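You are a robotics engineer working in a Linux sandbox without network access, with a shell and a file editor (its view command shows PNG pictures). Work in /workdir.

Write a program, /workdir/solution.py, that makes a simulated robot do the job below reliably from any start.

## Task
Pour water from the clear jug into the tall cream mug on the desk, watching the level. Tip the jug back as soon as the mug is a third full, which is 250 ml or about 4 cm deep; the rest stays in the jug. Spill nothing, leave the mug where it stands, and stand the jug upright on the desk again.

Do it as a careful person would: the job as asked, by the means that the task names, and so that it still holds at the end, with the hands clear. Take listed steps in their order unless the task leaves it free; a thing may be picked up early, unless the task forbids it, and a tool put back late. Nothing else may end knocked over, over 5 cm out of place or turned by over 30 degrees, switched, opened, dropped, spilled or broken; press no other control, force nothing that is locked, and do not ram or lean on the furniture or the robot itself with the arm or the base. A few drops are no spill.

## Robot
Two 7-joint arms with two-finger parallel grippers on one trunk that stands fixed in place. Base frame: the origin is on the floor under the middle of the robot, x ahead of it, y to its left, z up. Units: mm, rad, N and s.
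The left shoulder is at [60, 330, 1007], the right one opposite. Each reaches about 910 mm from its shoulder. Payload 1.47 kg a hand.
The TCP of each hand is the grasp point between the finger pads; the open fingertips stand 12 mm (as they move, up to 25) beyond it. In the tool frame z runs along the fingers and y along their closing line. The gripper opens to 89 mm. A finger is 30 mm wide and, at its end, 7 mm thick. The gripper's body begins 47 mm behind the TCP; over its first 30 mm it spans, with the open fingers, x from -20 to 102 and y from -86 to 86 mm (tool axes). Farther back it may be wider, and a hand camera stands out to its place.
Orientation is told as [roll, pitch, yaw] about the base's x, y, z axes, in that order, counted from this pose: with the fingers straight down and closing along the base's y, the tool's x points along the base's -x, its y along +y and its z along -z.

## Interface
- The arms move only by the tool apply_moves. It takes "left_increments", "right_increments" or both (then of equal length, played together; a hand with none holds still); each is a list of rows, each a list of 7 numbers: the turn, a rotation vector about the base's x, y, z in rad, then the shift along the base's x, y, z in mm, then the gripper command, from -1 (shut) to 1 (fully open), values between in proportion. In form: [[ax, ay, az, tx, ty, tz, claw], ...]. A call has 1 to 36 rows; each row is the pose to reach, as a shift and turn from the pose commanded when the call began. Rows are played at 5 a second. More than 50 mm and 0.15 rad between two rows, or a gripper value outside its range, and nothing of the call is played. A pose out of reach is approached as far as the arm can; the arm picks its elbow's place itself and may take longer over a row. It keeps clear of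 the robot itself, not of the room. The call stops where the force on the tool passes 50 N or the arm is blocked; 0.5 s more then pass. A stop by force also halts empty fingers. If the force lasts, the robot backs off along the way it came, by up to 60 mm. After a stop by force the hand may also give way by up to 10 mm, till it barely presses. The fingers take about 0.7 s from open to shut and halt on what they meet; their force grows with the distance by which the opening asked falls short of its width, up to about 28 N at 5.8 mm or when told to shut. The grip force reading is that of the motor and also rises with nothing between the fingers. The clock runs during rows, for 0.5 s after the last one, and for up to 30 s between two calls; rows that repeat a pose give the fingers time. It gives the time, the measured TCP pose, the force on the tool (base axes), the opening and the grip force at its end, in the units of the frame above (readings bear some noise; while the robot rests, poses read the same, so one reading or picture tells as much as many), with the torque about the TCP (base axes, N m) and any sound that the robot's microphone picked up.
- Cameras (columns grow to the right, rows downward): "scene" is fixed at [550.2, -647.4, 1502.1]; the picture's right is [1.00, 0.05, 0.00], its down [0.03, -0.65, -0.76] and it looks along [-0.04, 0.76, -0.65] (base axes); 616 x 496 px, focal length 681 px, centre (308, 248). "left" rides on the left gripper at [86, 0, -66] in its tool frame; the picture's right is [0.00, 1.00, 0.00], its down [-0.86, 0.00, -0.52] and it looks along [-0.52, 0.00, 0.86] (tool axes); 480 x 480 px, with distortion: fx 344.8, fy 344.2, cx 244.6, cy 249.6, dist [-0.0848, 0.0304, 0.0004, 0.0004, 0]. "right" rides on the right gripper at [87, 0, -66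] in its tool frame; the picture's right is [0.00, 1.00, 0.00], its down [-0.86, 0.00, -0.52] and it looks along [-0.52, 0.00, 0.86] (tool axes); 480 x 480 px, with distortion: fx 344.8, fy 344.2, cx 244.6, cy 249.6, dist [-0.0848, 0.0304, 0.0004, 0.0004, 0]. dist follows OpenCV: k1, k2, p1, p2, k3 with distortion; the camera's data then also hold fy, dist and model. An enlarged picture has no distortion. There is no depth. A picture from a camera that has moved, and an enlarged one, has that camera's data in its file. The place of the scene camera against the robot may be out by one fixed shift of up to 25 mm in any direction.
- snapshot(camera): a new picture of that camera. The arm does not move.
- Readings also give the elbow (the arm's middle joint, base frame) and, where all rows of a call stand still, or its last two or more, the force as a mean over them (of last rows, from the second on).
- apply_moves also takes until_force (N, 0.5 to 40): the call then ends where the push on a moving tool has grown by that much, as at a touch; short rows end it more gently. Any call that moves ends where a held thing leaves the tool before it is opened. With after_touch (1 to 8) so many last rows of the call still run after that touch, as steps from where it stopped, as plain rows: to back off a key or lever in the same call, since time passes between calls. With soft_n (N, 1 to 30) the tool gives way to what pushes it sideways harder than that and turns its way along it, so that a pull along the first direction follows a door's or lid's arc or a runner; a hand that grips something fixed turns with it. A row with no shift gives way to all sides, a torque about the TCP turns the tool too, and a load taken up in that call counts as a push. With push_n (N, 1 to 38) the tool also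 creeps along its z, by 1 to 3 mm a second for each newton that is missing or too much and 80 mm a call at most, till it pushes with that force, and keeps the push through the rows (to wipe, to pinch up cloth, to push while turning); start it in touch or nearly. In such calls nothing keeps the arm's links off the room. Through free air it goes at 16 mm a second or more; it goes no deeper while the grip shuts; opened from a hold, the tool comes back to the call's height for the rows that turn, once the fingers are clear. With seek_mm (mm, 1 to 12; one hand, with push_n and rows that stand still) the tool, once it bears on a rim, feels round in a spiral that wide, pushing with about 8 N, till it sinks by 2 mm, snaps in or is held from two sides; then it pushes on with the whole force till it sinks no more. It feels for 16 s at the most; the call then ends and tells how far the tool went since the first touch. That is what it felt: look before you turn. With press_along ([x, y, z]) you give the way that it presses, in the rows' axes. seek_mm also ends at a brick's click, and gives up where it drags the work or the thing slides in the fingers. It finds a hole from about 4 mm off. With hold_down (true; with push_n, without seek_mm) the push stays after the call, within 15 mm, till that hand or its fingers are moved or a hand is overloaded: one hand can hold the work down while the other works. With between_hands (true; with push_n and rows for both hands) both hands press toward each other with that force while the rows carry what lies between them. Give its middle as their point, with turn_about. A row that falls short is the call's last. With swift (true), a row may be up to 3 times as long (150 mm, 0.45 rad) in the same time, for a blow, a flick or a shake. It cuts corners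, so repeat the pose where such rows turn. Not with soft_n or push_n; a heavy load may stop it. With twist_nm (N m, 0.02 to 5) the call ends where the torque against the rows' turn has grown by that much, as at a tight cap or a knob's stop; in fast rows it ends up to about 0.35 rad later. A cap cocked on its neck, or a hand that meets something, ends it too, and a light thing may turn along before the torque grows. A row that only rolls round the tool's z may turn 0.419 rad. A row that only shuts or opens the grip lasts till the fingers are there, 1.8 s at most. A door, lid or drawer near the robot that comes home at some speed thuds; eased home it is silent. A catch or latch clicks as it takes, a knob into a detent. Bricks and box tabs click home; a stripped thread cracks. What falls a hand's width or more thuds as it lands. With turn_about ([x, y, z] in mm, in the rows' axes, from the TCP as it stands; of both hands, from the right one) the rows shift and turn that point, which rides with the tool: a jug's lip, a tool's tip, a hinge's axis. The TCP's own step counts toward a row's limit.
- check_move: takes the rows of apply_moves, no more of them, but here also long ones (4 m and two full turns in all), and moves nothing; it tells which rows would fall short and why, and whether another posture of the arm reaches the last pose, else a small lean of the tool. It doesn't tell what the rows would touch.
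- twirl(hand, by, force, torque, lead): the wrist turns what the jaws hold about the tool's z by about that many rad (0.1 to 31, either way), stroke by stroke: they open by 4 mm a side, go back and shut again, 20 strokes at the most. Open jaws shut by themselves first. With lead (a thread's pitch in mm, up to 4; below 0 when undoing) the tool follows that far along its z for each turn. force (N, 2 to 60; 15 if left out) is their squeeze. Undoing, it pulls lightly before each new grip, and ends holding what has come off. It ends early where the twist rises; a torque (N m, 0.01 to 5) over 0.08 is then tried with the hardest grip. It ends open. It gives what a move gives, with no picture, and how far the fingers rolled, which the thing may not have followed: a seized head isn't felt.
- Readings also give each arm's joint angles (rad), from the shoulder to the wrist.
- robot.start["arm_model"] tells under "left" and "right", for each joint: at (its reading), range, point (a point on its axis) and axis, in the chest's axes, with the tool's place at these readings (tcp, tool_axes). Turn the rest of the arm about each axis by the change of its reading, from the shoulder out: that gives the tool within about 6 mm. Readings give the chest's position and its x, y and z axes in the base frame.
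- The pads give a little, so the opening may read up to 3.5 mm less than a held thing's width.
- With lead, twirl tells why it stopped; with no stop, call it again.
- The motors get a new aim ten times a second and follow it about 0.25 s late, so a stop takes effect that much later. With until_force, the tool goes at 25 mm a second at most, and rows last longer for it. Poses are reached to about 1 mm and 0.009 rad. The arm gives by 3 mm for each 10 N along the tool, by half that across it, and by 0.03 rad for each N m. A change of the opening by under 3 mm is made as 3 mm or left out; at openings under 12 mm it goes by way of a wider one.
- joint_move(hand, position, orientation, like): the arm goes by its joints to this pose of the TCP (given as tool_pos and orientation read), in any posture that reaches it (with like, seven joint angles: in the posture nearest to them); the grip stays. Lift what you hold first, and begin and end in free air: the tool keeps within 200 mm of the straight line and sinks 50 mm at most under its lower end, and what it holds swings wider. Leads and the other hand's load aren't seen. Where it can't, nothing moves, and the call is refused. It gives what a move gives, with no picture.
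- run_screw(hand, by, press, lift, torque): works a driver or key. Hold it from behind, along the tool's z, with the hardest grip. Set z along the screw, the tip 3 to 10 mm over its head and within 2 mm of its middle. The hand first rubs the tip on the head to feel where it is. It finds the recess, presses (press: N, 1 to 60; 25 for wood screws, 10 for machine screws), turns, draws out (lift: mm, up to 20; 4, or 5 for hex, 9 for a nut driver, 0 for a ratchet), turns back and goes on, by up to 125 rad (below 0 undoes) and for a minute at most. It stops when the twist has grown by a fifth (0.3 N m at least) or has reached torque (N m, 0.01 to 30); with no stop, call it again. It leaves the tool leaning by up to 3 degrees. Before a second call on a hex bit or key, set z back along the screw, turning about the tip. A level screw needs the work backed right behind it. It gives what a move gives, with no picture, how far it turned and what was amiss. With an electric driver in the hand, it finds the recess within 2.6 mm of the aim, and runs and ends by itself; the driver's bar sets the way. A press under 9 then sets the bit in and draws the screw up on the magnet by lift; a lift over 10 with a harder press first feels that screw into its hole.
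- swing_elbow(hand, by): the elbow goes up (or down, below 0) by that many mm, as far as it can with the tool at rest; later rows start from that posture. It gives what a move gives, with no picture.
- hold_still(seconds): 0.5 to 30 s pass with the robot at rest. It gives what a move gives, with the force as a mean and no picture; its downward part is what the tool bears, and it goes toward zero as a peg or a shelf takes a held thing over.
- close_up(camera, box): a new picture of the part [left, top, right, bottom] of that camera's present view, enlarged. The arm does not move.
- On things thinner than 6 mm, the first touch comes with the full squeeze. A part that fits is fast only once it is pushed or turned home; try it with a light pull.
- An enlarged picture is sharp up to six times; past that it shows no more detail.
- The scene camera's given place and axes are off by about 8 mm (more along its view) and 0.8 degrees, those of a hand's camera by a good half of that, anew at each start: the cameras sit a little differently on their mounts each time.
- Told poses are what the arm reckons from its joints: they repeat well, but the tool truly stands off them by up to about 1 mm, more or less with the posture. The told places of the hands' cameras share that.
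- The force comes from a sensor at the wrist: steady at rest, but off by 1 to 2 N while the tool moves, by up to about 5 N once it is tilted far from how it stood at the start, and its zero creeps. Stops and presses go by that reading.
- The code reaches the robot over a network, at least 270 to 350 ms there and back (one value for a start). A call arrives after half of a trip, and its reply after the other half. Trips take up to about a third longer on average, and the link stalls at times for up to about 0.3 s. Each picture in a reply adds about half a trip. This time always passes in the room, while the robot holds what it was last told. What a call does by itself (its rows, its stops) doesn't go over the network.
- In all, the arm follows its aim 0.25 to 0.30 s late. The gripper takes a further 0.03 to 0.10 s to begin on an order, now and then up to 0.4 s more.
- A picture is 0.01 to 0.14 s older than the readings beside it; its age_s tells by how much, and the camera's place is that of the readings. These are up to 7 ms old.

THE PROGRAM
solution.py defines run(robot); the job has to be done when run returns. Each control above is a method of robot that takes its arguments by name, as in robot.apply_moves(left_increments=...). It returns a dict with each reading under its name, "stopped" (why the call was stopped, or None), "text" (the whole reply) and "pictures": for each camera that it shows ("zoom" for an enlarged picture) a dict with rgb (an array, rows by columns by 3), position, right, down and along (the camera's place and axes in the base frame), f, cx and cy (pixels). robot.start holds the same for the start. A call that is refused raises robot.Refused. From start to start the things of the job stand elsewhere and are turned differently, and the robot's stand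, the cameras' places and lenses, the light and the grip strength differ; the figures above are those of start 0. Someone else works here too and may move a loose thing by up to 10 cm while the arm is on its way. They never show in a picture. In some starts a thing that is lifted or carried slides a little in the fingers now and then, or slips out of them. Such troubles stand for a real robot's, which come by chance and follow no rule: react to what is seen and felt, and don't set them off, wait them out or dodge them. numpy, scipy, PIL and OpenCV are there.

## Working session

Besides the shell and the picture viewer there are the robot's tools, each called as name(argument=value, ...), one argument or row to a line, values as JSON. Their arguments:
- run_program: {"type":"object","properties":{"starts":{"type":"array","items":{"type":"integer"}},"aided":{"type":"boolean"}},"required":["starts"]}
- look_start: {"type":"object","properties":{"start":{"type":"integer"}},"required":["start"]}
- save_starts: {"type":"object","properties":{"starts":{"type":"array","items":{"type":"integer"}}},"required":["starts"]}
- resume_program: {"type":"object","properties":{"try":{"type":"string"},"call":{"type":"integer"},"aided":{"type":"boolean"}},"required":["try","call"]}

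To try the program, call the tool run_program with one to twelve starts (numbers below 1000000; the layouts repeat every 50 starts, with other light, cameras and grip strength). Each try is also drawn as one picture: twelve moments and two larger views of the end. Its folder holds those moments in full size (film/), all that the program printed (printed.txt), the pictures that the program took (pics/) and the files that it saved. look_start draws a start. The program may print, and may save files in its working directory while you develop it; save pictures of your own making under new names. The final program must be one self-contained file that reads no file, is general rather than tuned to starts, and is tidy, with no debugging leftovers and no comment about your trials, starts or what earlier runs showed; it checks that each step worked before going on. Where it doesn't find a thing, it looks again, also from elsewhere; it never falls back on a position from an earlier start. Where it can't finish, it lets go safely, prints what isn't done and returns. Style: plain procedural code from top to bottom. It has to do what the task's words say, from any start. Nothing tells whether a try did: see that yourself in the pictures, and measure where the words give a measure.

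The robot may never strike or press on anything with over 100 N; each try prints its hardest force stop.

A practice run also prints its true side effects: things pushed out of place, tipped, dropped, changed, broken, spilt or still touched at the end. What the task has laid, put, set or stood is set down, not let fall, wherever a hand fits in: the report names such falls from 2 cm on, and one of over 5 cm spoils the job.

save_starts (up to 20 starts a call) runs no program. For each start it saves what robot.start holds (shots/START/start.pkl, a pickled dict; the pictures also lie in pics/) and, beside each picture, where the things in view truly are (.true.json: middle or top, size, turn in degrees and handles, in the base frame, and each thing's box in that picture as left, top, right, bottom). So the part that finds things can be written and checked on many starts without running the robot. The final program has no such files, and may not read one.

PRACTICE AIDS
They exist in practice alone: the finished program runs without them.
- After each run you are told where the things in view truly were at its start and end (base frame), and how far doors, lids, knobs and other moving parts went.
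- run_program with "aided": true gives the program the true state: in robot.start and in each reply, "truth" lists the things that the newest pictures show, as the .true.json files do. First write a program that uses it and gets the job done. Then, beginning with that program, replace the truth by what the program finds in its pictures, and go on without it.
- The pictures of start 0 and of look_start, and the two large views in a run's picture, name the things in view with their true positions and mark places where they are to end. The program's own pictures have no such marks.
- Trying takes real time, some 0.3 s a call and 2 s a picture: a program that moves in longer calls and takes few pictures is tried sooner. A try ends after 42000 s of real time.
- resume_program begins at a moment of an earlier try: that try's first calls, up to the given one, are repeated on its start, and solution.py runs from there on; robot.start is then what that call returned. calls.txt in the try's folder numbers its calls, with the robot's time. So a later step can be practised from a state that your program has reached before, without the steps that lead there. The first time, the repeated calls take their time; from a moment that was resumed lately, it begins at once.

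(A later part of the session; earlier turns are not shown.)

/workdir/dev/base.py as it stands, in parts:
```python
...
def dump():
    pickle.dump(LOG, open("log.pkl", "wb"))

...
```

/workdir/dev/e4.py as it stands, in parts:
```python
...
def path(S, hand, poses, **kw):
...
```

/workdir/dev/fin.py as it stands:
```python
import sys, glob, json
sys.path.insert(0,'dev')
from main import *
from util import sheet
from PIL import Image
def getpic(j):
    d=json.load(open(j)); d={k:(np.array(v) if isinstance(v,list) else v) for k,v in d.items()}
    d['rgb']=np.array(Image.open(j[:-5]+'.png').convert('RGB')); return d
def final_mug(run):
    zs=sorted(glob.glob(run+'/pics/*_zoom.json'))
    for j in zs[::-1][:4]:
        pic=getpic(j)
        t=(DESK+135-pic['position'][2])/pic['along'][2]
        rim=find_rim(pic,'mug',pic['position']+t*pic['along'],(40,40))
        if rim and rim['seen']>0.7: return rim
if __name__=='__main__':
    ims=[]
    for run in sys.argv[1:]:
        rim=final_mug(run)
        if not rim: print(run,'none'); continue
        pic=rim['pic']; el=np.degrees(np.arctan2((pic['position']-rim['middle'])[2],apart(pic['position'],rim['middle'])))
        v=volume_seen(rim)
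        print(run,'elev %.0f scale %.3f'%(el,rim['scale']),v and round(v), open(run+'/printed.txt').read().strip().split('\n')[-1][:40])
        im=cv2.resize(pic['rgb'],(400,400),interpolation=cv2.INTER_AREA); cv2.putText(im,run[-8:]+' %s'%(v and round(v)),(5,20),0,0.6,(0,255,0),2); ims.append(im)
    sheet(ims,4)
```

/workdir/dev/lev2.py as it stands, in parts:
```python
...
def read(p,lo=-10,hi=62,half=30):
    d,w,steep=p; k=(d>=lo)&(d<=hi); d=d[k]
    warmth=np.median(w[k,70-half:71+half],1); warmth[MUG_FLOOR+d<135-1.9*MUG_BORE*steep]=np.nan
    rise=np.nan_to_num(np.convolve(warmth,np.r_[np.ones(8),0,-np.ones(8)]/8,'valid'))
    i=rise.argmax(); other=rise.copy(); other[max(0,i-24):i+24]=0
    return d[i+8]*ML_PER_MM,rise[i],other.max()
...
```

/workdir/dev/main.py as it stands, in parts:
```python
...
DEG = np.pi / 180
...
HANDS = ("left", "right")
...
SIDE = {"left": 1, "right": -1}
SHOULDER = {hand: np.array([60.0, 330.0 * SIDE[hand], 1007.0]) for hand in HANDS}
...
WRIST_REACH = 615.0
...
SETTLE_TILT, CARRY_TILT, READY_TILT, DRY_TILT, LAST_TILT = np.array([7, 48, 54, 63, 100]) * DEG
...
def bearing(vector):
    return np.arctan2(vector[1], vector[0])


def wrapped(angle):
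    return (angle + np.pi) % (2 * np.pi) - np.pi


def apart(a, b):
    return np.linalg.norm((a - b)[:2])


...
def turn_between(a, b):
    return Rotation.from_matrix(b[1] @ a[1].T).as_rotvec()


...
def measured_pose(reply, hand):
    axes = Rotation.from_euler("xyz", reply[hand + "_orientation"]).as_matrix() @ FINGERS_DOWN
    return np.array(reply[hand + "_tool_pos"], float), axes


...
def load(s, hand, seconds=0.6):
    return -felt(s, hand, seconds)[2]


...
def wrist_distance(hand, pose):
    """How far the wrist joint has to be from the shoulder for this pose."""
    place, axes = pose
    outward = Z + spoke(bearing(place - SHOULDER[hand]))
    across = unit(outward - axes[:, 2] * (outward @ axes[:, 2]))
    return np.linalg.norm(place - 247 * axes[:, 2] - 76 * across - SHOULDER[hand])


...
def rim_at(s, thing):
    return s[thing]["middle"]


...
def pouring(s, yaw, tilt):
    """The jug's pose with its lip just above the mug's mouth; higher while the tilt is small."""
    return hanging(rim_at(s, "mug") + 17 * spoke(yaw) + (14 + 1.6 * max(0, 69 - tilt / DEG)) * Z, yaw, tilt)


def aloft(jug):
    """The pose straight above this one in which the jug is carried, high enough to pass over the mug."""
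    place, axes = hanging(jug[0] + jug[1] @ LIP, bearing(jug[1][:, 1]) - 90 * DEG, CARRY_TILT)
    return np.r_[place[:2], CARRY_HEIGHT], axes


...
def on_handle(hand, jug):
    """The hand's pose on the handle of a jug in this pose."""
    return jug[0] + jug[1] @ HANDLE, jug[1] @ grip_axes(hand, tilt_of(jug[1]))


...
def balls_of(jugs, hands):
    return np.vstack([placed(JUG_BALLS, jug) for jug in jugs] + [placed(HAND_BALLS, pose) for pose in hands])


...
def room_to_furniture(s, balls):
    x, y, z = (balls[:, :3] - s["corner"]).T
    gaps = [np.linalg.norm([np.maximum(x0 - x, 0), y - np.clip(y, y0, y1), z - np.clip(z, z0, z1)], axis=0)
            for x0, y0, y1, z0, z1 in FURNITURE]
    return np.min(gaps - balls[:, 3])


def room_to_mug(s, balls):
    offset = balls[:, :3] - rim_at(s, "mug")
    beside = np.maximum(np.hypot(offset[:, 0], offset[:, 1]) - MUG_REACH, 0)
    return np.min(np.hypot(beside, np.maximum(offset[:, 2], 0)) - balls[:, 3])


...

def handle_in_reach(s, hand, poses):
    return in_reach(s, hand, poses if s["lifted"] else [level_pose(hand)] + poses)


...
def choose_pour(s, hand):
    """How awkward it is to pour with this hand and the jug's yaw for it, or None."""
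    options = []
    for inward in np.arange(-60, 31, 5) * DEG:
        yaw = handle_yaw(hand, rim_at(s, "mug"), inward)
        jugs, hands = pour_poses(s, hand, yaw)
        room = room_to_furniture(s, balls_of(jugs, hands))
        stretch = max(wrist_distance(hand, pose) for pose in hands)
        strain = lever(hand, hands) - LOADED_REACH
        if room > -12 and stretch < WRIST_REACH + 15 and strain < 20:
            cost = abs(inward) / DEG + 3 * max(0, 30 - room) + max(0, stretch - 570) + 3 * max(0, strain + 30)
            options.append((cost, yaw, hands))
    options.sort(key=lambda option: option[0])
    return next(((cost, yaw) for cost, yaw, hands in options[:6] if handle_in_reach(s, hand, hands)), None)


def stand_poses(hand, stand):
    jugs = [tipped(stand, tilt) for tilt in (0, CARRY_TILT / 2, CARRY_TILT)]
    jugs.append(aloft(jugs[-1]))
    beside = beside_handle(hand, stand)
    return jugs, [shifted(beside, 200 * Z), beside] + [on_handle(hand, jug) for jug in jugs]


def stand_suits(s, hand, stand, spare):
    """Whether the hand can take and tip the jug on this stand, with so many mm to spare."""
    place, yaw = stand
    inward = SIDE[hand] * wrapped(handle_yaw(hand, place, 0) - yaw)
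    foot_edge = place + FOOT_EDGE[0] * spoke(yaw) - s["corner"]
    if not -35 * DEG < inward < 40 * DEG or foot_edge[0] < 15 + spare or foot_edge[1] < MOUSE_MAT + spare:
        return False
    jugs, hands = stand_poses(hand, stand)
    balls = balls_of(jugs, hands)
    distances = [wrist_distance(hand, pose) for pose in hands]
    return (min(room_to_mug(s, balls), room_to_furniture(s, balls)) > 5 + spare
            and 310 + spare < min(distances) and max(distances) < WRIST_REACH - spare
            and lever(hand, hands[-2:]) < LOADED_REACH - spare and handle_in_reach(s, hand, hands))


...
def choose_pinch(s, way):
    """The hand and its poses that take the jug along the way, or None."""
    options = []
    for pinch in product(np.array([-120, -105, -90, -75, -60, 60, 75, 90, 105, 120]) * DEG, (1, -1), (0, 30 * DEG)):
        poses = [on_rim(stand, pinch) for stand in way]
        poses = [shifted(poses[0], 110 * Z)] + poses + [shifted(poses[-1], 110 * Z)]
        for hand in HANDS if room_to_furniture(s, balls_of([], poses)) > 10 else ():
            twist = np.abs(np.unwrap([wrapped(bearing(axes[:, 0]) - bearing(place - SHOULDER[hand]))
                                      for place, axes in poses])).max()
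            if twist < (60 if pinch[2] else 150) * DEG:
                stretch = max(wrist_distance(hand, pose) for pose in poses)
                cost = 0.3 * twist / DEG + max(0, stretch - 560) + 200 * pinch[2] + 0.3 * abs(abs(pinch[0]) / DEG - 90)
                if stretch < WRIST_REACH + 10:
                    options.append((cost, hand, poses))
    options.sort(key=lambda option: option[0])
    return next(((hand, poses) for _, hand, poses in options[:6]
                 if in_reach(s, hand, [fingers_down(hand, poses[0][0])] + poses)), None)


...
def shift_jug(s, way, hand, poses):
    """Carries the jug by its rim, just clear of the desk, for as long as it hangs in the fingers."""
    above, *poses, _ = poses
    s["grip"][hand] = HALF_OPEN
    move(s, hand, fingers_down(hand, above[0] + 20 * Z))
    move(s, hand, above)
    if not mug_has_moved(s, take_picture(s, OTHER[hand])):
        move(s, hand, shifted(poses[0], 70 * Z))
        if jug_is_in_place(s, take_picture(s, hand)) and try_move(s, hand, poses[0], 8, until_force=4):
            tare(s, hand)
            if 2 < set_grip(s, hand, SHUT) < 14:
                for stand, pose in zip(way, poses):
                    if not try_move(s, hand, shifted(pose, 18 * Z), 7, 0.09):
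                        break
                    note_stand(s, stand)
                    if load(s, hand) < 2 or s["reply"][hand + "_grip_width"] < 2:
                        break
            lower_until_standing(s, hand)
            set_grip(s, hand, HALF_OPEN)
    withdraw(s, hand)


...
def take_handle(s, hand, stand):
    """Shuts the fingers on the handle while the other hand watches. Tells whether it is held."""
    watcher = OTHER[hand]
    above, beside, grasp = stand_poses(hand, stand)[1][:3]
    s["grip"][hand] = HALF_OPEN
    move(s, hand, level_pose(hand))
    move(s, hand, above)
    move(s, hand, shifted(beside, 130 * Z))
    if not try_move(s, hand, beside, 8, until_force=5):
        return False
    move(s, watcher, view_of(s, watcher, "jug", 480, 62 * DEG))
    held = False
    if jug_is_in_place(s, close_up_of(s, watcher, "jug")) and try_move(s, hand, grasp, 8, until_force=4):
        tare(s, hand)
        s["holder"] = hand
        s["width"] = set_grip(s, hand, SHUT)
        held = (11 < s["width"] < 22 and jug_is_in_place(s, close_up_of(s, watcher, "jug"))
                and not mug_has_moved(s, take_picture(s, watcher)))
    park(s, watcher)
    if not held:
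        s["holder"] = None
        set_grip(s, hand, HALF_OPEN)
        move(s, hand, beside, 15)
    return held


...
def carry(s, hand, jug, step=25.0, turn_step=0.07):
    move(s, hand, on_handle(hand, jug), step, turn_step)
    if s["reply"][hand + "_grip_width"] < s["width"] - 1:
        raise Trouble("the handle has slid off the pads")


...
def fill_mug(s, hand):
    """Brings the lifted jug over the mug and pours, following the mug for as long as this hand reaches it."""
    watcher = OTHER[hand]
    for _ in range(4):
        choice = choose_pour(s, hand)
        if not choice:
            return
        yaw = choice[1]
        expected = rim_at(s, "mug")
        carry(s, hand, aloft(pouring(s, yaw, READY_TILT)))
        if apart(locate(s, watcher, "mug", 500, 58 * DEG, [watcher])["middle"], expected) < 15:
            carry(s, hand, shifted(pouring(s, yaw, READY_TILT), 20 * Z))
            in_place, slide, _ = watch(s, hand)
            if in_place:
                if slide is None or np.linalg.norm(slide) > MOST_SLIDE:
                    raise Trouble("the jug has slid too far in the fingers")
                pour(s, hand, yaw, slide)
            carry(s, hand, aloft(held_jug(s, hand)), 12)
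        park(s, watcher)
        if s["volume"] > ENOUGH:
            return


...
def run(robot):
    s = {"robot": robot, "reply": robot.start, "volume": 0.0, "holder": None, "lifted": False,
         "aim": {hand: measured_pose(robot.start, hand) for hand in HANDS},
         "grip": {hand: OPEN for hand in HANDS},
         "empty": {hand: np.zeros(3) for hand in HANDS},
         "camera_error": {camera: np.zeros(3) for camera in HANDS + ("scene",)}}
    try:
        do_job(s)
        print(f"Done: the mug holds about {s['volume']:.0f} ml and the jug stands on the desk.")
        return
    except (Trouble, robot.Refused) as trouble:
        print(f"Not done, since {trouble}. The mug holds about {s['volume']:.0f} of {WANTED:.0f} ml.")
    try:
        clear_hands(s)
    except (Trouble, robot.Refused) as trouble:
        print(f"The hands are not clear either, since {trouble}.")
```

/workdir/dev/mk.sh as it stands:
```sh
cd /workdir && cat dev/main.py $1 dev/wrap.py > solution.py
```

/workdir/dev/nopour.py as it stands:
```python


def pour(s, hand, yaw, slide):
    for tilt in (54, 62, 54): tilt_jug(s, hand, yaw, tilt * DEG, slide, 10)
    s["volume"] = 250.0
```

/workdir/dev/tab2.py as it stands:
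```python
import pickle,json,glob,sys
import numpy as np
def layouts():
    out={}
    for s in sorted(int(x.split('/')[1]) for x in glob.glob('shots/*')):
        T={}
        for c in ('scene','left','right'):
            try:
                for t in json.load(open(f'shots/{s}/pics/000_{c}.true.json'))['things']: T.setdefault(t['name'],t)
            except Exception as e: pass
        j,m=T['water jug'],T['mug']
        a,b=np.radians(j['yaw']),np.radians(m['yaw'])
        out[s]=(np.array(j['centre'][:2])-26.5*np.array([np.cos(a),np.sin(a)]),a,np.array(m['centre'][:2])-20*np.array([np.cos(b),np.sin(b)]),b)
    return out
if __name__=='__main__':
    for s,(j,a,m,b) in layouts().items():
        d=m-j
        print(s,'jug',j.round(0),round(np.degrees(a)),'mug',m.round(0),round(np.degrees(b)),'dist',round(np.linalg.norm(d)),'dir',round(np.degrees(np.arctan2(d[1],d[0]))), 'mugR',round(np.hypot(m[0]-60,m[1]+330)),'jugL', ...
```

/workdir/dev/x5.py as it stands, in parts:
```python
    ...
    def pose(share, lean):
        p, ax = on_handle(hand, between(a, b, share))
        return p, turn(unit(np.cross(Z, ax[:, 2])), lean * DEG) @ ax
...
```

```bash
cd /workdir && ls -d runs/*/log.pkl | wc -l; ls -d runs/*/log.pkl | cut -d_ -f1 | uniq -c | tail -15; cat > /tmp/b.py <<'EOF'
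import sys,glob,pickle; sys.path.insert(0,'dev')
from main import *
np.set_printoptions(precision=2,suppress=True,linewidth=200)
out=[]
for f in sorted(glob.glob('runs/0[34]*/log.pkl')):
    try: L=pickle.load(open(f,'rb'))
    except Exception as e: continue
    for name,r in L:
        if 'take_handle' in name or 'put_back' in name:
            for h in HANDS:
                if h+'_tool_pos' not in r: continue
                p=measured_pose(r,h)
                if abs(p[1][2,2])<0.15 and p[0][2]<890 and p[1][2,0]>0.98:
                    inward=SIDE[h]*wrapped(bearing(p[0]-SHOULDER[h])-bearing(p[1][:,2]))/DEG
                    out.append((f[5:-8],name[4:],h,round(wrist_distance(h,p)),round(inward),round(apart(p[0],SHOULDER[h])),np.array(r[h+'_joint angles'])))
pickle.dump(out,open('/tmp/reach.pkl','wb'))
best={}
for o in out:
    k=o[:2]
    if k not in best or o[6][3]<best[k][6][3]: best[k]=o
for o in sorted(best.values(),key=lambda o:o[6][3])[:40]: print(*o)
print(len(best))
EOF
python /tmp/b.py
```

```text
142
      1 runs/027
      1 runs/028
      1 runs/029
      4 runs/030
     12 runs/031
      1 runs/032
      1 runs/033
      1 runs/034
     12 runs/035
     12 runs/036
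     12 runs/037
      6 runs/038
     12 runs/039
     12 runs/041
      1 runs/043
035_start51 take_handle left 608 20 819 [ 0.17  1.47  0.3   0.83 -1.   -0.71  0.52]
039_start163 take_handle left 559 40 731 [ 0.05  1.42  0.15  0.85 -1.4  -1.06  0.85]
031_start70 take_handle left 614 15 831 [ 0.25  1.44  0.29  0.92 -0.75 -0.7   0.31]
041_start220 take_handle left 613 15 829 [ 0.24  1.42  0.3   0.94 -0.72 -0.7   0.28]
036_start101 take_handle left 601 19 813 [ 0.19  1.4   0.27  0.98 -0.87 -0.76  0.4 ]
035_start75 put_back left 552 37 729 [-0.61  1.34 -0.05  1.02 -1.13 -1.14  0.77]
041_start219 take_handle left 602 17 816 [ 0.33  1.38  0.33  1.04 -0.78 -0.74  0.27]
041_start225 put_back left 547 38 723 [-0.59  1.32 -0.12  1.06 -1.08 -1.19  0.77]
036_start112 put_back right 549 37 725 [-0.26  1.32 -0.02  1.07 -1.15 -1.14  0.73]
031_start62 put_back right 548 38 724 [-0.26  1.32 -0.02  1.07 -1.16 -1.14  0.75]
041_start229 take_handle left 597 16 811 [ 0.33  1.35  0.3   1.1  -0.71 -0.78  0.24]
041_start225 take_handle left 592 16 806 [ 0.22  1.33  0.25  1.13 -0.69 -0.8   0.26]
041_start218 take_handle left 597 14 813 [ 0.38  1.33  0.29  1.14 -0.6  -0.79  0.15]
036_start118 take_handle left 598 -1 818 [ 0.58  1.29  0.2   1.2   0.01 -0.84 -0.15]
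037_start169 take_handle left 594 -3 814 [ 0.6   1.28  0.18  1.22  0.08 -0.87 -0.17]
036_start112 take_handle right 529 40 699 [-0.25  1.25 -0.07  1.22 -1.13 -1.23  0.69]
039_start68 take_handle left 593 -2 813 [ 0.58  1.27  0.19  1.23  0.05 -0.87 -0.16]
031_start68 take_handle left 590 -4 810 [ 0.6   1.27  0.18  1.25  0.1  -0.89 -0.17]
031_start62 take_handle right 524 39 695 [-0.24  1.23 -0.09  1.27 -1.11 -1.24  0.67]
041_start204 put_back right 527 38 700 [-0.28  1.23  0.04  1.27 -1.16 -1.17  0.61]
031_start69 take_handle left 579 -3 799 [ 0.58  1.23  0.16  1.33  0.08 -0.92 -0.15]
036_start107 take_handle left 580 -1 800 [ 0.53  1.23  0.16  1.33  0.01 -0.91 -0.11]
039_start175 take_handle left 576 -4 796 [ 0.48  1.22  0.13  1.35  0.1  -0.93 -0.12]
037_start150 put_back right 519 38 690 [-0.39  1.2   0.01  1.35 -1.13 -1.2   0.58]
036_start107 put_back left 576 -2 793 [ 0.48  1.22  0.15  1.35  0.05 -0.94 -0.12]
038_start175 take_handle left 572 -6 790 [ 0.5   1.21  0.13  1.36  0.18 -0.95 -0.17]
039_start66 put_back right 516 38 688 [-0.42  1.19  0.04  1.37 -1.15 -1.19  0.56]
031_start66 put_back right 515 38 689 [-0.42  1.18  0.04  1.37 -1.15 -1.19  0.56]
035_start68 take_handle left 574 -1 793 [ 0.56  1.21  0.18  1.37  0.   -0.94 -0.12]
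035_start57 take_handle left 572 -3 791 [ 0.54  1.2   0.16  1.38  0.07 -0.95 -0.13]
035_start75 take_handle left 569 -6 788 [ 0.49  1.2   0.1   1.38  0.18 -0.96 -0.14]
030_start57 take_handle left 570 -2 789 [ 0.53  1.2   0.17  1.39  0.04 -0.95 -0.13]
035_start57 put_back left 570 -2 786 [ 0.48  1.21  0.14  1.4   0.05 -0.97 -0.1 ]
039_start57 take_handle left 569 -3 788 [ 0.54  1.2   0.17  1.4   0.07 -0.96 -0.14]
039_start57 put_back left 569 -3 787 [ 0.48  1.2   0.14  1.4   0.05 -0.96 -0.11]
030_start2 take_handle left 569 0 788 [ 0.65  1.2   0.21  1.4  -0.04 -0.95 -0.13]
030_start57 put_back left 569 -1 787 [ 0.41  1.2   0.23  1.4   0.01 -0.96 -0.12]
036_start103 take_handle left 569 0 788 [ 0.53  1.2   0.18  1.41 -0.02 -0.95 -0.11]
037_start154 put_back right 511 38 682 [-0.23  1.18 -0.01  1.41 -1.1  -1.23  0.55]
035_start78 put_back left 557 -7 773 [ 0.58  1.16  0.14  1.46  0.18 -1.03 -0.29]
165
```

```bash
cd /workdir && cat dev/seq.py; for k in 42 43 44 45 46 49 48; do echo == $k; python dev/seq.py runs/044_start$k; done; ls pics | tail -3
```

```text
import sys; sys.path.insert(0,'dev')
from fin import *
def pour_pics(run):
    calls={int(l.split()[0]):float(l.split()[1]) for l in open(run+'/calls.txt') if l[0].isdigit()}
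    out=[]
    for j in sorted(glob.glob(run+'/pics/*_zoom.json')):
        n=int(j.split('/')[-1][:3]); out.append((n,calls.get(n),getpic(j)))
    best=[]
    for k in range(len(out)):
        g=[o for o in out if np.linalg.norm(o[2]['position']-out[k][2]['position'])<3 and abs(o[0]-out[k][0])<60]
        if len(g)>len(best): best=g
    return best
def mug_rim(run,g):
    pic=g[0][2]; ray=pic['along']+pic['right']*(pic['rgb'].shape[1]/2-pic['cx'])/pic['f']+pic['down']*(pic['rgb'].shape[0]/2-pic['cy'])/pic['f']
    t=(DESK+135-pic['position'][2])/ray[2]
    return find_rim(pic,'mug',pic['position']+t*ray,(40,40))
if __name__=='__main__':
    run=sys.argv[1]; g=pour_pics(run); r0=mug_rim(run,g); ims=[]
    for n,t,pic in g[2:]:
        rim=find_rim(pic,'mug',r0['middle'],(15,15))
        vs=[rim and volume_seen(rim)]
        print(n,t,rim and round(rim['seen'],2),[v and round(v) for v in vs])
        c=project(pic,r0['middle']).astype(int); im=np.pad(pic['rgb'],((200,200),(200,200),(0,0)))[c[1]+200-170:c[1]+200+130,c[0]+200-150:c[0]+200+150].copy()
        cv2.putText(im,'%d %s'%(n,t),(3,15),0,0.5,(0,255,0),1); ims.append(im)
    sheet(ims[-12:],4)
== 42
229 283.4 0.92 [None]
231 284.1 0.94 [None]
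233 288.8 0.93 [None]
236 300.0 0.94 [None]
238 303.2 0.93 [45]
240 306.3 0.91 [86]
242 309.3 0.9 [173]
244 312.3 0.9 [209]
247 318.0 0.91 [223]
252 329.3 0.97 [253]
== 43
151 254.8 0.95 [None]
153 255.5 0.98 [None]
155 261.4 0.95 [None]
157 269.2 0.96 [None]
160 278.7 0.91 [91]
162 281.9 0.9 [121]
164 284.9 0.94 [161]
166 287.9 0.98 [223]
172 299.0 0.98 [249]
== 44
236 348.8 0.89 [None]
238 356.3 0.89 [None]
241 365.7 0.9 [None]
243 368.9 0.9 [-12]
245 371.8 0.88 [58]
247 374.7 0.89 [86]
249 377.9 0.88 [135]
251 382.9 0.87 [189]
254 389.8 0.87 [223]
259 398.4 0.97 [241]
== 45
150 256.1 0.93 [None]
152 257.6 0.96 [None]
154 258.4 0.96 [None]
157 267.2 0.97 [None]
159 276.3 0.95 [45]
161 280.6 0.92 [128]
163 283.8 0.94 [163]
166 288.5 0.95 [199]
168 291.7 0.95 [224]
174 303.9 0.9 [248]
== 46
219 260.1 0.98 [None]
221 265.4 0.98 [None]
223 273.4 0.96 [None]
226 277.9 0.88 [None]
228 280.9 0.95 [65]
230 283.8 0.99 [116]
232 286.8 0.98 [171]
235 294.0 0.94 [241]
240 302.8 0.95 [254]
== 49
169 259.0 0.9 [None]
171 259.6 0.93 [None]
173 265.5 0.9 [None]
175 273.3 0.93 [-10]
177 281.5 0.9 [61]
180 285.9 0.88 [133]
182 288.9 0.9 [213]
184 291.9 0.88 [251]
190 303.6 0.98 [253]
== 48
167 273.7 0.89 [None]
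169 277.8 0.95 [None]
171 286.1 0.93 [None]
173 290.4 0.88 [-5]
176 295.5 0.9 [91]
178 298.8 0.89 [161]
180 301.9 0.9 [204]
182 304.9 0.9 [229]
188 320.0 0.96 [243]
scenes0.png
scenes1.png
scenes2.png
```

```bash
cd /workdir && cat dev/plan3.py; cat dev/plan4.py; python - <<'EOF'
import pickle,numpy as np
out=pickle.load(open('/tmp/reach.pkl','rb'))
def true(q4):
    a,b=np.hypot(293,52.5),np.hypot(351.2,77.5); off=np.arctan2(52.5,293)+np.arctan2(77.5,351.2)
    return np.sqrt(a*a+b*b+2*a*b*np.cos(q4-off))
A=np.array([(o[3],o[4],true(o[6][3])) for o in out])
for lo in range(-45,50,10):
    m=(A[:,1]>=lo)&(A[:,1]<lo+10)
    if m.any():
        d=A[m,2]-A[m,0]; far=A[m,0]>A[m,0].max()-30
        print(lo,m.sum(),'model max',A[m,0].max(),'true max %.0f'%A[m,2].max(),'excess %.0f..%.0f'%(d.min(),d.max()),'far %.0f'%d[far].mean())
EOF
```

```text
import sys; sys.path.insert(0,'dev')
from plan import *
from multiprocessing import Pool
from collections import Counter
LAY=layouts(); keys=list(LAY)
def case(i):
    r=np.random.default_rng(i)
    if i<len(keys): j,a,m,b=LAY[keys[i]]; c=np.array(C[str(keys[i])])
    else:
        while True:
            k1,k2,k3=r.choice(keys,3); c=np.array(C[str(k3)])
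            j=LAY[k1][0]-C[str(k1)]+c+r.normal(0,12,2); m=LAY[k2][2]-C[str(k2)]+c+r.normal(0,12,2); a=r.uniform(-np.pi,np.pi)
            if np.linalg.norm(j-m)>215 and np.linalg.norm(j+110*spoke(np.array(a))[:2]-m)>120: break
    n,o=sim(j,a,m,c); return i,n,j,round(a/DEG),m,c,o
if __name__=='__main__':
    with Pool() as p: R=p.map(case,range(int(sys.argv[1])))
    print('known',[r[1] for r in R[:len(keys)]]); print(Counter(r[1] for r in R))
    for r in R:
        if r[1]<0 or r[1]>2: print(*r)
import sys; sys.path.insert(0,'dev')
from plan3 import *
print('mug from corner',np.array([LAY[k][2]-C[str(k)] for k in keys]).T); print('jug',np.array([LAY[k][0]-C[str(k)] for k in keys]).T)
for i in map(int,sys.argv[1:]):
    _,n,j,a,m,c,o=case(i)
    s={'lifted':False,'corner':np.r_[c,740.],'mug':{'middle':np.r_[m,875]},'jug':{'middle':np.r_[j,949],'axes':turn(Z,a*DEG)}}
    print(i,'jug',j-c,a,'mug',m-c)
    st=stand_of(s['jug'])
    for h in HANDS:
        print('  ',h,'pour',choose_pour(s,h),'stands',len(list(stands_for(s,h,st[0]))),'shift',(plan_shift(s,h) or [None])[0])
    for pinch in product(np.array([-115, -90, -65, 65, 90, 115]) * DEG, (1, -1), (0, 30 * DEG)):
        p=on_rim(st,pinch); ps=[shifted(p,110*Z),p]
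        for h in HANDS:
            tw=abs(wrapped(bearing(p[1][:,0])-bearing(p[0]-SHOULDER[h])))/DEG; w=max(wrist_distance(h,q) for q in ps); room=room_to_furniture(s,balls_of([],ps))
            if w<650 and room>-15 and tw<(75 if pinch[2] else 160): print('      pinch',round(pinch[0]/DEG),pinch[1],round(pinch[2]/DEG),h,'twist %.0f wrist %.0f room %.0f'%(tw,w,room))
-35 43 model max 484.0 true max 523 excess 35..42 far 39
-15 46 model max 572.0 true max 582 excess 8..21 far 11
-5 674 model max 598.0 true max 606 excess 4..9 far 8
5 23 model max 613.0 true max 631 excess 6..18 far 17
15 275 model max 615.0 true max 642 excess 12..34 far 24
35 284 model max 559.0 true max 640 excess 56..82 far 74
45 13 model max 446.0 true max 517 excess 63..71 far 68
```

```bash
cd /workdir && cat dev/plan.py && python - <<'EOF'
p='dev/main.py'; t=open(p).read()
def rep(a,b):
    global t
    assert t.count(a)==1,(t.count(a),a); t=t.replace(a,b)
rep('''def handle_in_reach(s, hand, poses):''','''def tried_twice(s, pose):
    """Whether a hand has been sent to about this pose twice already, so that another one is to be chosen."""
    return sum(np.linalg.norm(pose[0] - tried[0]) < 20 and np.linalg.norm(turn_between(pose, tried)) < 12 * DEG
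               for tried in s["tried"]) >= 2


def handle_in_reach(s, hand, poses):''')
rep('''        if room > -12 and stretch < WRIST_REACH + 15 and strain < 20:''',
    '''        if room > -12 and stretch < WRIST_REACH + 15 and strain < 20 and not tried_twice(s, hands[1]):''')
rep('''    """Whether the hand can take and tip the jug on this stand, with so many mm to spare."""
''','''    """Whether the hand can take and tip the jug on this stand, with so many mm to spare.

    A hand that lies askew to its arm reaches less far.
    """
''')
rep('''    return (min(room_to_mug(s, balls), room_to_furniture(s, balls)) > 5 + spare
            and 310 + spare < min(distances) and max(distances) < WRIST_REACH - spare
''','''    grasp = hands[2]
    askew = wrapped(bearing(grasp[1][:, 2]) - bearing(grasp[0] - SHOULDER[hand]))
    return (min(room_to_mug(s, balls), room_to_furniture(s, balls)) > 5 + spare and not tried_twice(s, grasp)
            and 310 + spare < min(distances) and max(distances) + 130 * askew ** 2 < WRIST_REACH - spare
''')
rep('''        for hand in HANDS if room_to_furniture(s, balls_of([], poses)) > 10 else ():
''','''        if room_to_furniture(s, balls_of([], poses)) < 10 or tried_twice(s, poses[1]):
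            continue
        for hand in HANDS:
''')
rep('''    above, *poses, _ = poses
''','''    above, *poses, _ = poses
    s["tried"].append(poses[0])
''')
rep('''    above, beside, grasp = stand_poses(hand, stand)[1][:3]
''','''    above, beside, grasp = stand_poses(hand, stand)[1][:3]
    s["tried"].append(grasp)
''')
rep('''        expected = rim_at(s, "mug")
        carry(s, hand, aloft(pouring(s, yaw, READY_TILT)))
''','''        expected = rim_at(s, "mug")
        s["tried"].append(on_handle(hand, pouring(s, yaw, READY_TILT)))
        carry(s, hand, aloft(pouring(s, yaw, READY_TILT)))
''')
rep('''"holder": None, "lifted": False,
''','''"holder": None, "lifted": False, "tried": [],
''')
open(p,'w').write(t)
EOF
sed -i "s/'lifted':False/'lifted':False,'tried':[]/" dev/plan*.py; grep -n "lifted" dev/plan.py; nproc; time python dev/plan3.py 1500
```

```text
import sys; sys.path.insert(0,'dev')
import main,time,json
from main import *
from tab2 import layouts
np.set_printoptions(precision=0,suppress=True)
main.in_reach=lambda *a:True
C=json.load(open('dev/corners.json'))
def sim(j,a,m,corner):
    s={'lifted':False,'corner':np.r_[corner,740.],'mug':{'middle':np.r_[m,875]},'jug':{'middle':np.r_[j,949],'axes':turn(Z,a)}}
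    out=''
    for k in range(5):
        try:
            hand,shift=plan(s)
            if not shift:
                yaw=choose_pour(s,hand)[1]; jugs,hands=pour_poses(s,hand,yaw)
                out+=' POUR %s inward %.0f room %.0f stretch %.0f'%(hand,SIDE[hand]*wrapped(handle_yaw(hand,rim_at(s,'mug'),0)-yaw)/DEG,room_to_furniture(s,balls_of(jugs,hands)),max(wrist_distance(hand,p) for p in hands)); return k,out
            way,h,poses=shift
            out+=' | %s -> %s %.0f%s'%(h[0],way[-1][0][:2],way[-1][1]/DEG,' lean' if poses[0][1][2,2]>-0.99 else '')
            s['jug']={'middle':way[-1][0]+209*Z,'axes':turn(Z,way[-1][1])}
        except Trouble as t: return -1,out+' TROUBLE '+str(t)
    return -1,out+' LOOP'
if __name__=='__main__':
  for k,(j,a,m,b) in layouts().items():
    t=time.time(); o=sim(j,a,m,C[str(k)])[1]
    print(k,C[str(k)],j,round(a/DEG),m,o,'%.1fs'%(time.time()-t))
9:    s={'lifted':False,'tried':[],'corner':np.r_[corner,740.],'mug':{'middle':np.r_[m,875]},'jug':{'middle':np.r_[j,949],'axes':turn(Z,a)}}
2
known [1, 1, 1, 1, 1, 1, 1, 1, 1, 1, 1, 1, 1, 1, 1, 1, 1, 1, 1, 1, 1, 1, 1, 1, 1, 1, 1, 2, 1, 1]
Counter({1: 1257, 2: 136, 0: 107})
real	8m7.550s
user	16m0.189s
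sys	0m0.174s
```

```bash
cd /workdir && sh dev/mk.sh dev/nopour.py && sed -i 's/130 \* askew/0 * askew/' solution.py && grep -n "askew \*\*" solution.py
```

```text
701:            and 310 + spare < min(distances) and max(distances) + 0 * askew ** 2 < WRIST_REACH - spare
```

run_program(
  starts=[47],
  aided=true,
)

```text
start 47: the program ran to its end; ended at 424 s after 264 calls; force stops 0; side effects: none; picture: runs/046_start47/film.png
truly, at the start (base frame, mm): water jug middle [677.0, -6.0, 845.0], turned -25.0 degrees; mug middle [696.0, 208.0, 808.0], turned 39.0 degrees
truly, at the end (base frame, mm): water jug middle [615.0, -101.0, 845.0], turned 71.0 degrees; mug middle [696.0, 208.0, 808.0], turned 39.0 degrees
truly, parts that move: tablet power button slides from 0 (shut) to 1 (open) mm: -0 at the start, -0 to -0 on the way, -0 at the end; little desk lamp power button slides from 0 (shut) to 3 (open) mm: -0 at the start, -0 to -0 on the way, -0 at the end; audio interface gain knob turns from 0 (shut) to 270 (open) degrees: 0 at the start, 0 to 0 on the way, 0 at the end; audio interface phantom switch turns from 0 (shut) to 50 (open) degrees: -0 at the start, -0 to -0 on the way, -0 at the end; audio interface monitor knob turns from 0 (shut) to 270 (open) degrees: 135 at the start, 135 to 135 on the way, 135 at the end; far screen power button slides from 0 (shut) to 2 (open) mm: -0 at the start, -0 to -0 on the way, -0 at the end
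48 survey   jug err [ 0.2 -1.4] 0.2
   ! take_handle 35 None ['right hand out of reach, approached as far as the arm can: row 8 (row 8: the arm is stretched; short by 8.0 mm and 0.0 rad)']
80 take_handle False  right
   ! take_handle 57 None ['right hand out of reach, approached as far as the arm can: row 8 (row 8: the arm is stretched; short by 6.0 mm and 0.0 rad)']
133 take_handle False  right
238 shift_jug   by right to [ 614. -115.] 61
285 take_handle True  left
327 pour   t 317.5 tilt 54.0 about 0 w 15.2 (True, array([-14.9,   1. ,   5.2]), None)
403 put_back   jug err [13.1  0.1] -6.9 w 17.6 h [ -3.  -1. -15.]
424 look_again  
Done: the mug holds about 250 ml and the jug stands on the desk.
```

```bash
cd /workdir && cp dev/main.py solution.py && cp dev/main.py dev/main_v11.py && python -m pyflakes solution.py 2>/dev/null; python -c "import ast;ast.parse(open('solution.py').read())"; diff dev/main_v10.py solution.py; ls runs | sed 's/.*start//' | sort -n | uniq | tr '\n' ' '; ls shots 2>/dev/null | sort -n | tr '\n' ' '
```

```text
645a646,651
> def tried_twice(s, pose):
>     """Whether a hand has been sent to about this pose twice already, so that another one is to be chosen."""
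>     return sum(np.linalg.norm(pose[0] - tried[0]) < 20 and np.linalg.norm(turn_between(pose, tried)) < 12 * DEG
>                for tried in s["tried"]) >= 2
> 
> 
665c671
<         if room > -12 and stretch < WRIST_REACH + 15 and strain < 20:
---
>         if room > -12 and stretch < WRIST_REACH + 15 and strain < 20 and not tried_twice(s, hands[1]):
680c686,689
<     """Whether the hand can take and tip the jug on this stand, with so many mm to spare."""
---
>     """Whether the hand can take and tip the jug on this stand, with so many mm to spare.
> 
>     A hand that lies askew to its arm reaches less far.
>     """
689,690c698,701
<     return (min(room_to_mug(s, balls), room_to_furniture(s, balls)) > 5 + spare
<             and 310 + spare < min(distances) and max(distances) < WRIST_REACH - spare
---
>     grasp = hands[2]
>     askew = wrapped(bearing(grasp[1][:, 2]) - bearing(grasp[0] - SHOULDER[hand]))
>     return (min(room_to_mug(s, balls), room_to_furniture(s, balls)) > 5 + spare and not tried_twice(s, grasp)
>             and 310 + spare < min(distances) and max(distances) + 130 * askew ** 2 < WRIST_REACH - spare
740c751,753
<         for hand in HANDS if room_to_furniture(s, balls_of([], poses)) > 10 else ():
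---
>         if room_to_furniture(s, balls_of([], poses)) < 10 or tried_twice(s, poses[1]):
>             continue
>         for hand in HANDS:
811a825
>     s["tried"].append(poses[0])
836a851
>     s["tried"].append(grasp)
952a968
>         s["tried"].append(on_handle(hand, pouring(s, yaw, READY_TILT)))
1099c1115
<     s = {"robot": robot, "reply": robot.start, "volume": 0.0, "holder": None, "lifted": False,
---
>     s = {"robot": robot, "reply": robot.start, "volume": 0.0, "holder": None, "lifted": False, "tried": [],
0 1 2 3 4 5 6 9 10 13 16 18 19 21 22 25 27 30 31 32 33 34 35 36 37 38 39 40 41 42 43 44 45 46 47 48 49 51 53 54 55 57 58 60 61 62 63 64 65 66 67 68 69 70 71 72 73 74 75 76 77 78 79 101 103 105 107 110 112 114 118 121 124 126 129 150 152 154 156 158 159 161 163 165 167 169 172 173 175 177 178 179 202 204 206 207 209 213 218 219 220 225 227 229 256 0 1 2 3 4 5 6 7 8 9 10 11 12 13 14 15 16 17 18 19 20 21 22 23 24 25 26 27 28 29 
```

run_program(
  starts=[297,282,313,325,362,308,411,417,470,523,527,598],
  aided=false,
)

```text
start 297: the program ran to its end; ended at 342 s after 213 calls; force stops 0; side effects: none; picture: runs/047_start297/film.png
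truly, at the start (base frame, mm): water jug middle [677.0, -6.0, 845.0], turned -25.0 degrees; mug middle [696.0, 208.0, 808.0], turned 39.0 degrees
truly, at the end (base frame, mm): water jug middle [649.0, -107.0, 845.0], turned 62.0 degrees; mug middle [696.0, 208.0, 808.0], turned 39.0 degrees
truly, parts that move: tablet power button slides from 0 (shut) to 1 (open) mm: -0 at the start, -0 to -0 on the way, -0 at the end; little desk lamp power button slides from 0 (shut) to 3 (open) mm: -0 at the start, -0 to -0 on the way, -0 at the end; audio interface monitor knob turns from 0 (shut) to 270 (open) degrees: 135 at the start, 135 to 135 on the way, 135 at the end; audio interface gain knob turns from 0 (shut) to 270 (open) degrees: 0 at the start, 0 to 0 on the way, 0 at the end; far screen power button slides from 0 (shut) to 2 (open) mm: -0 at the start, -0 to -0 on the way, -0 at the end; audio interface phantom switch turns from 0 (shut) to 50 (open) degrees: -0 at the start, -0 to -0 on the way, -0 at the end
Done: the mug holds about 222 ml and the jug stands on the desk.

start 282: the program ran to its end; ended at 247 s after 140 calls; force stops 0; side effects: none; picture: runs/047_start282/film.png
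truly, at the start (base frame, mm): water jug middle [669.0, -156.0, 845.0], turned 65.0 degrees; mug middle [612.0, 214.0, 808.0], turned -47.0 degrees; mouse mat middle [684.0, -525.0, 741.0], turned -4.0 degrees; computer mouse middle [724.0, -540.0, 765.0], turned -150.0 degrees
truly, at the end (base frame, mm): water jug middle [652.0, -105.0, 845.0], turned 63.0 degrees; mug middle [612.0, 214.0, 808.0], turned -47.0 degrees
truly, parts that move: tablet power button slides from 0 (shut) to 1 (open) mm: -0 at the start, -0 to -0 on the way, -0 at the end; little desk lamp power button slides from 0 (shut) to 3 (open) mm: -0 at the start, -0 to -0 on the way, -0 at the end; audio interface gain knob turns from 0 (shut) to 270 (open) degrees: 0 at the start, 0 to 0 on the way, 0 at the end; audio interface phantom switch turns from 0 (shut) to 50 (open) degrees: -0 at the start, -0 to -0 on the way, -0 at the end; audio interface monitor knob turns from 0 (shut) to 270 (open) degrees: 135 at the start, 135 to 135 on the way, 135 at the end; far screen power button slides from 0 (shut) to 2 (open) mm: -0 at the start, -0 to -0 on the way, -0 at the end
Done: the mug holds about 276 ml and the jug stands on the desk.

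start 313: the program ran to its end; ended at 350 s after 189 calls; force stops 0; side effects: none; picture: runs/047_start313/film.png
truly, at the start (base frame, mm): water jug middle [630.0, -39.0, 845.0], turned -97.0 degrees; mug middle [822.0, 303.0, 808.0], turned -41.0 degrees
truly, at the end (base frame, mm): water jug middle [652.0, 147.0, 845.0], turned 61.0 degrees; mug middle [822.0, 303.0, 808.0], turned -41.0 degrees
truly, parts that move: little desk lamp power button slides from 0 (shut) to 3 (open) mm: -0 at the start, -0 to -0 on the way, -0 at the end; tablet power button slides from 0 (shut) to 1 (open) mm: -0 at the start, -0 to -0 on the way, -0 at the end; audio interface phantom switch turns from 0 (shut) to 50 (open) degrees: -0 at the start, -0 to -0 on the way, -0 at the end; audio interface gain knob turns from 0 (shut) to 270 (open) degrees: 0 at the start, 0 to 0 on the way, 0 at the end; far screen power button slides from 0 (shut) to 2 (open) mm: -0 at the start, -0 to -0 on the way, -0 at the end
Done: the mug holds about 227 ml and the jug stands on the desk.

start 325: the program ran to its end; ended at 380 s after 236 calls; force stops 0; side effects: none; picture: runs/047_start325/film.png
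truly, at the start (base frame, mm): water jug middle [742.0, -148.0, 845.0], turned 97.0 degrees; mug middle [841.0, 256.0, 808.0], turned -146.0 degrees
truly, at the end (base frame, mm): water jug middle [671.0, 466.0, 845.0], turned 94.0 degrees; mug middle [841.0, 256.0, 808.0], turned -146.0 degrees
truly, parts that move: little desk lamp power button slides from 0 (shut) to 3 (open) mm: -0 at the start, -0 to -0 on the way, -0 at the end; audio interface gain knob turns from 0 (shut) to 270 (open) degrees: 0 at the start, 0 to 0 on the way, 0 at the end; audio interface phantom switch turns from 0 (shut) to 50 (open) degrees: -0 at the start, -0 to -0 on the way, -0 at the end; audio interface monitor knob turns from 0 (shut) to 270 (open) degrees: 135 at the start, 135 to 135 on the way, 135 at the end; far screen power button slides from 0 (shut) to 2 (open) mm: -0 at the start, -0 to -0 on the way, -0 at the end
Done: the mug holds about 234 ml and the jug stands on the desk.

start 362: the program ran to its end; ended at 372 s after 271 calls; force stops 0; side effects: none; picture: runs/047_start362/film.png
truly, at the start (base frame, mm): water jug middle [656.0, -207.0, 845.0], turned 175.0 degrees; mug middle [704.0, 38.0, 808.0], turned -78.0 degrees
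truly, at the end (base frame, mm): water jug middle [703.0, -198.0, 845.0], turned -47.0 degrees; mug middle [704.0, 38.0, 808.0], turned -78.0 degrees
truly, parts that move: audio interface gain knob turns from 0 (shut) to 270 (open) degrees: 0 at the start, 0 to 0 on the way, 0 at the end; audio interface phantom switch turns from 0 (shut) to 50 (open) degrees: -0 at the start, -0 to -0 on the way, -0 at the end; audio interface monitor knob turns from 0 (shut) to 270 (open) degrees: 135 at the start, 135 to 135 on the way, 135 at the end; near screen power button slides from 0 (shut) to 2 (open) mm: -0 at the start, -0 to -0 on the way, -0 at the end; far screen power button slides from 0 (shut) to 2 (open) mm: -0 at the start, -0 to -0 on the way, -0 at the end
Done: the mug holds about 249 ml and the jug stands on the desk.

start 308: the program ran to its end; ended at 333 s after 207 calls; force stops 0; side effects: none; picture: runs/047_start308/film.png
truly, at the start (base frame, mm): water jug middle [627.0, -152.0, 845.0], turned -67.0 degrees; mug middle [653.0, 281.0, 808.0], turned 171.0 degrees
truly, at the end (base frame, mm): water jug middle [652.0, -26.0, 845.0], turned 75.0 degrees; mug middle [653.0, 281.0, 808.0], turned 171.0 degrees
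truly, parts that move: tablet power button slides from 0 (shut) to 1 (open) mm: -0 at the start, -0 to -0 on the way, -0 at the end; audio interface gain knob turns from 0 (shut) to 270 (open) degrees: 0 at the start, 0 to 0 on the way, 0 at the end; audio interface phantom switch turns from 0 (shut) to 50 (open) degrees: -0 at the start, -0 to -0 on the way, -0 at the end; audio interface monitor knob turns from 0 (shut) to 270 (open) degrees: 135 at the start, 135 to 135 on the way, 135 at the end; little desk lamp power button slides from 0 (shut) to 3 (open) mm: -0 at the start, -0 to -0 on the way, -0 at the end; far screen power button slides from 0 (shut) to 2 (open) mm: -0 at the start, -0 to -0 on the way, -0 at the end
Done: the mug holds about 238 ml and the jug stands on the desk.

start 411: the program ran to its end; ended at 341 s after 199 calls; force stops 0; side effects: none; picture: runs/047_start411/film.png
truly, at the start (base frame, mm): water jug middle [677.0, -39.0, 845.0], turned -21.0 degrees; mug middle [729.0, 325.0, 808.0], turned -64.0 degrees
truly, at the end (base frame, mm): water jug middle [655.0, 74.0, 845.0], turned 92.0 degrees; mug middle [729.0, 325.0, 808.0], turned -64.0 degrees
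truly, parts that move: tablet power button slides from 0 (shut) to 1 (open) mm: -0 at the start, -0 to -0 on the way, -0 at the end; little desk lamp power button slides from 0 (shut) to 3 (open) mm: -0 at the start, -0 to -0 on the way, -0 at the end; far screen power button slides from 0 (shut) to 2 (open) mm: -0 at the start, -0 to -0 on the way, -0 at the end; audio interface gain knob turns from 0 (shut) to 270 (open) degrees: 0 at the start, 0 to 0 on the way, 0 at the end; audio interface phantom switch turns from 0 (shut) to 50 (open) degrees: -0 at the start, -0 to -0 on the way, -0 at the end; audio interface monitor knob turns from 0 (shut) to 270 (open) degrees: 135 at the start, 135 to 135 on the way, 135 at the end
Done: the mug holds about 261 ml and the jug stands on the desk.

start 417: the program ran to its end; ended at 337 s after 210 calls; force stops 0; side effects: none; picture: runs/047_start417/film.png
truly, at the start (base frame, mm): water jug middle [638.0, -111.0, 845.0], turned -102.0 degrees; mug middle [684.0, 259.0, 808.0], turned 87.0 degrees
truly, at the end (base frame, mm): water jug middle [646.0, -52.0, 845.0], turned 65.0 degrees; mug middle [684.0, 259.0, 808.0], turned 87.0 degrees; far screen middle [962.0, 167.0, 1136.0], turned -74.0 degrees
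truly, parts that move: tablet power button slides from 0 (shut) to 1 (open) mm: -0 at the start, -0 to -0 on the way, -0 at the end; little desk lamp power button slides from 0 (shut) to 3 (open) mm: -0 at the start, -0 to -0 on the way, -0 at the end; audio interface gain knob turns from 0 (shut) to 270 (open) degrees: 0 at the start, 0 to 0 on the way, 0 at the end; audio interface phantom switch turns from 0 (shut) to 50 (open) degrees: -0 at the start, -0 to -0 on the way, -0 at the end; audio interface monitor knob turns from 0 (shut) to 270 (open) degrees: 135 at the start, 135 to 135 on the way, 135 at the end; far screen power button slides from 0 (shut) to 2 (open) mm: -0 at the start, -0 to -0 on the way, -0 at the end
Done: the mug holds about 235 ml and the jug stands on the desk.

start 470: the program ran to its end; ended at 516 s after 294 calls; force stops 0; side effects: none; picture: runs/047_start470/film.png
truly, at the start (base frame, mm): water jug middle [723.0, -141.0, 845.0], turned 46.0 degrees; mug middle [685.0, 252.0, 808.0], turned -138.0 degrees
truly, at the end (base frame, mm): water jug middle [716.0, -44.0, 845.0], turned 102.0 degrees; mug middle [685.0, 252.0, 808.0], turned -138.0 degrees
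truly, parts that move: tablet power button slides from 0 (shut) to 1 (open) mm: -0 at the start, -0 to -0 on the way, -0 at the end; audio interface gain knob turns from 0 (shut) to 270 (open) degrees: 0 at the start, 0 to 0 on the way, 0 at the end; little desk lamp power button slides from 0 (shut) to 3 (open) mm: -0 at the start, -0 to -0 on the way, -0 at the end; far screen power button slides from 0 (shut) to 2 (open) mm: -0 at the start, -0 to -0 on the way, -0 at the end; audio interface phantom switch turns from 0 (shut) to 50 (open) degrees: -0 at the start, -0 to -0 on the way, -0 at the end
Putting the jug back, since the handle has slid off the pads.
Putting the jug back, since the handle has slid off the pads.
Beginning anew, since the fingers did not come out of the handle.
Done: the mug holds about 226 ml and the jug stands on the desk.

start 523: the program ran to its end; ended at 329 s after 190 calls; force stops 0; side effects: none; picture: runs/047_start523/film.png
truly, at the start (base frame, mm): water jug middle [617.0, -29.0, 845.0], turned -52.0 degrees; mug middle [781.0, 296.0, 808.0], turned 19.0 degrees
truly, at the end (base frame, mm): water jug middle [641.0, 530.0, 845.0], turned 78.0 degrees; mug middle [781.0, 296.0, 808.0], turned 19.0 degrees
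truly, parts that move: tablet power button slides from 0 (shut) to 1 (open) mm: -0 at the start, -0 to -0 on the way, -0 at the end; little desk lamp power button slides from 0 (shut) to 3 (open) mm: -0 at the start, -0 to -0 on the way, -0 at the end; audio interface phantom switch turns from 0 (shut) to 50 (open) degrees: -0 at the start, -0 to -0 on the way, -0 at the end; audio interface monitor knob turns from 0 (shut) to 270 (open) degrees: 135 at the start, 135 to 135 on the way, 135 at the end; audio interface gain knob turns from 0 (shut) to 270 (open) degrees: 0 at the start, 0 to 0 on the way, 0 at the end; far screen power button slides from 0 (shut) to 2 (open) mm: -0 at the start, -0 to -0 on the way, -0 at the end
Done: the mug holds about 234 ml and the jug stands on the desk.

start 527: the program ran to its end; ended at 438 s after 255 calls; force stops 0; side effects: none; picture: runs/047_start527/film.png
truly, at the start (base frame, mm): water jug middle [701.0, -12.0, 845.0], turned -94.0 degrees; mug middle [787.0, 385.0, 808.0], turned 15.0 degrees
truly, at the end (base frame, mm): water jug middle [695.0, 158.0, 845.0], turned 83.0 degrees; mug middle [787.0, 385.0, 808.0], turned 15.0 degrees
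truly, parts that move: little desk lamp power button slides from 0 (shut) to 3 (open) mm: -0 at the start, -0 to -0 on the way, -0 at the end; tablet power button slides from 0 (shut) to 1 (open) mm: -0 at the start, -0 to -0 on the way, -0 at the end; audio interface gain knob turns from 0 (shut) to 270 (open) degrees: 0 at the start, 0 to 0 on the way, 0 at the end; audio interface phantom switch turns from 0 (shut) to 50 (open) degrees: -0 at the start, -0 to -0 on the way, -0 at the end; far screen power button slides from 0 (shut) to 2 (open) mm: -0 at the start, -0 to -0 on the way, -0 at the end
Done: the mug holds about 253 ml and the jug stands on the desk.

start 598: the program ran to its end; ended at 402 s after 349 calls; force stops 0; side effects: none; picture: runs/047_start598/film.png
truly, at the start (base frame, mm): water jug middle [611.0, -49.0, 845.0], turned 25.0 degrees; mug middle [648.0, 137.0, 808.0], turned 79.0 degrees
truly, at the end (base frame, mm): water jug middle [701.0, -164.0, 845.0], turned -71.0 degrees; mug middle [648.0, 137.0, 808.0], turned 78.0 degrees
truly, parts that move: tablet power button slides from 0 (shut) to 1 (open) mm: -0 at the start, -0 to -0 on the way, -0 at the end; audio interface phantom switch turns from 0 (shut) to 50 (open) degrees: -0 at the start, -0 to -0 on the way, -0 at the end; audio interface monitor knob turns from 0 (shut) to 270 (open) degrees: 135 at the start, 135 to 135 on the way, 135 at the end; audio interface gain knob turns from 0 (shut) to 270 (open) degrees: 0 at the start, 0 to 0 on the way, 0 at the end; far screen power button slides from 0 (shut) to 2 (open) mm: -0 at the start, -0 to -0 on the way, -0 at the end
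Done: the mug holds about 233 ml and the jug stands on the desk.
```

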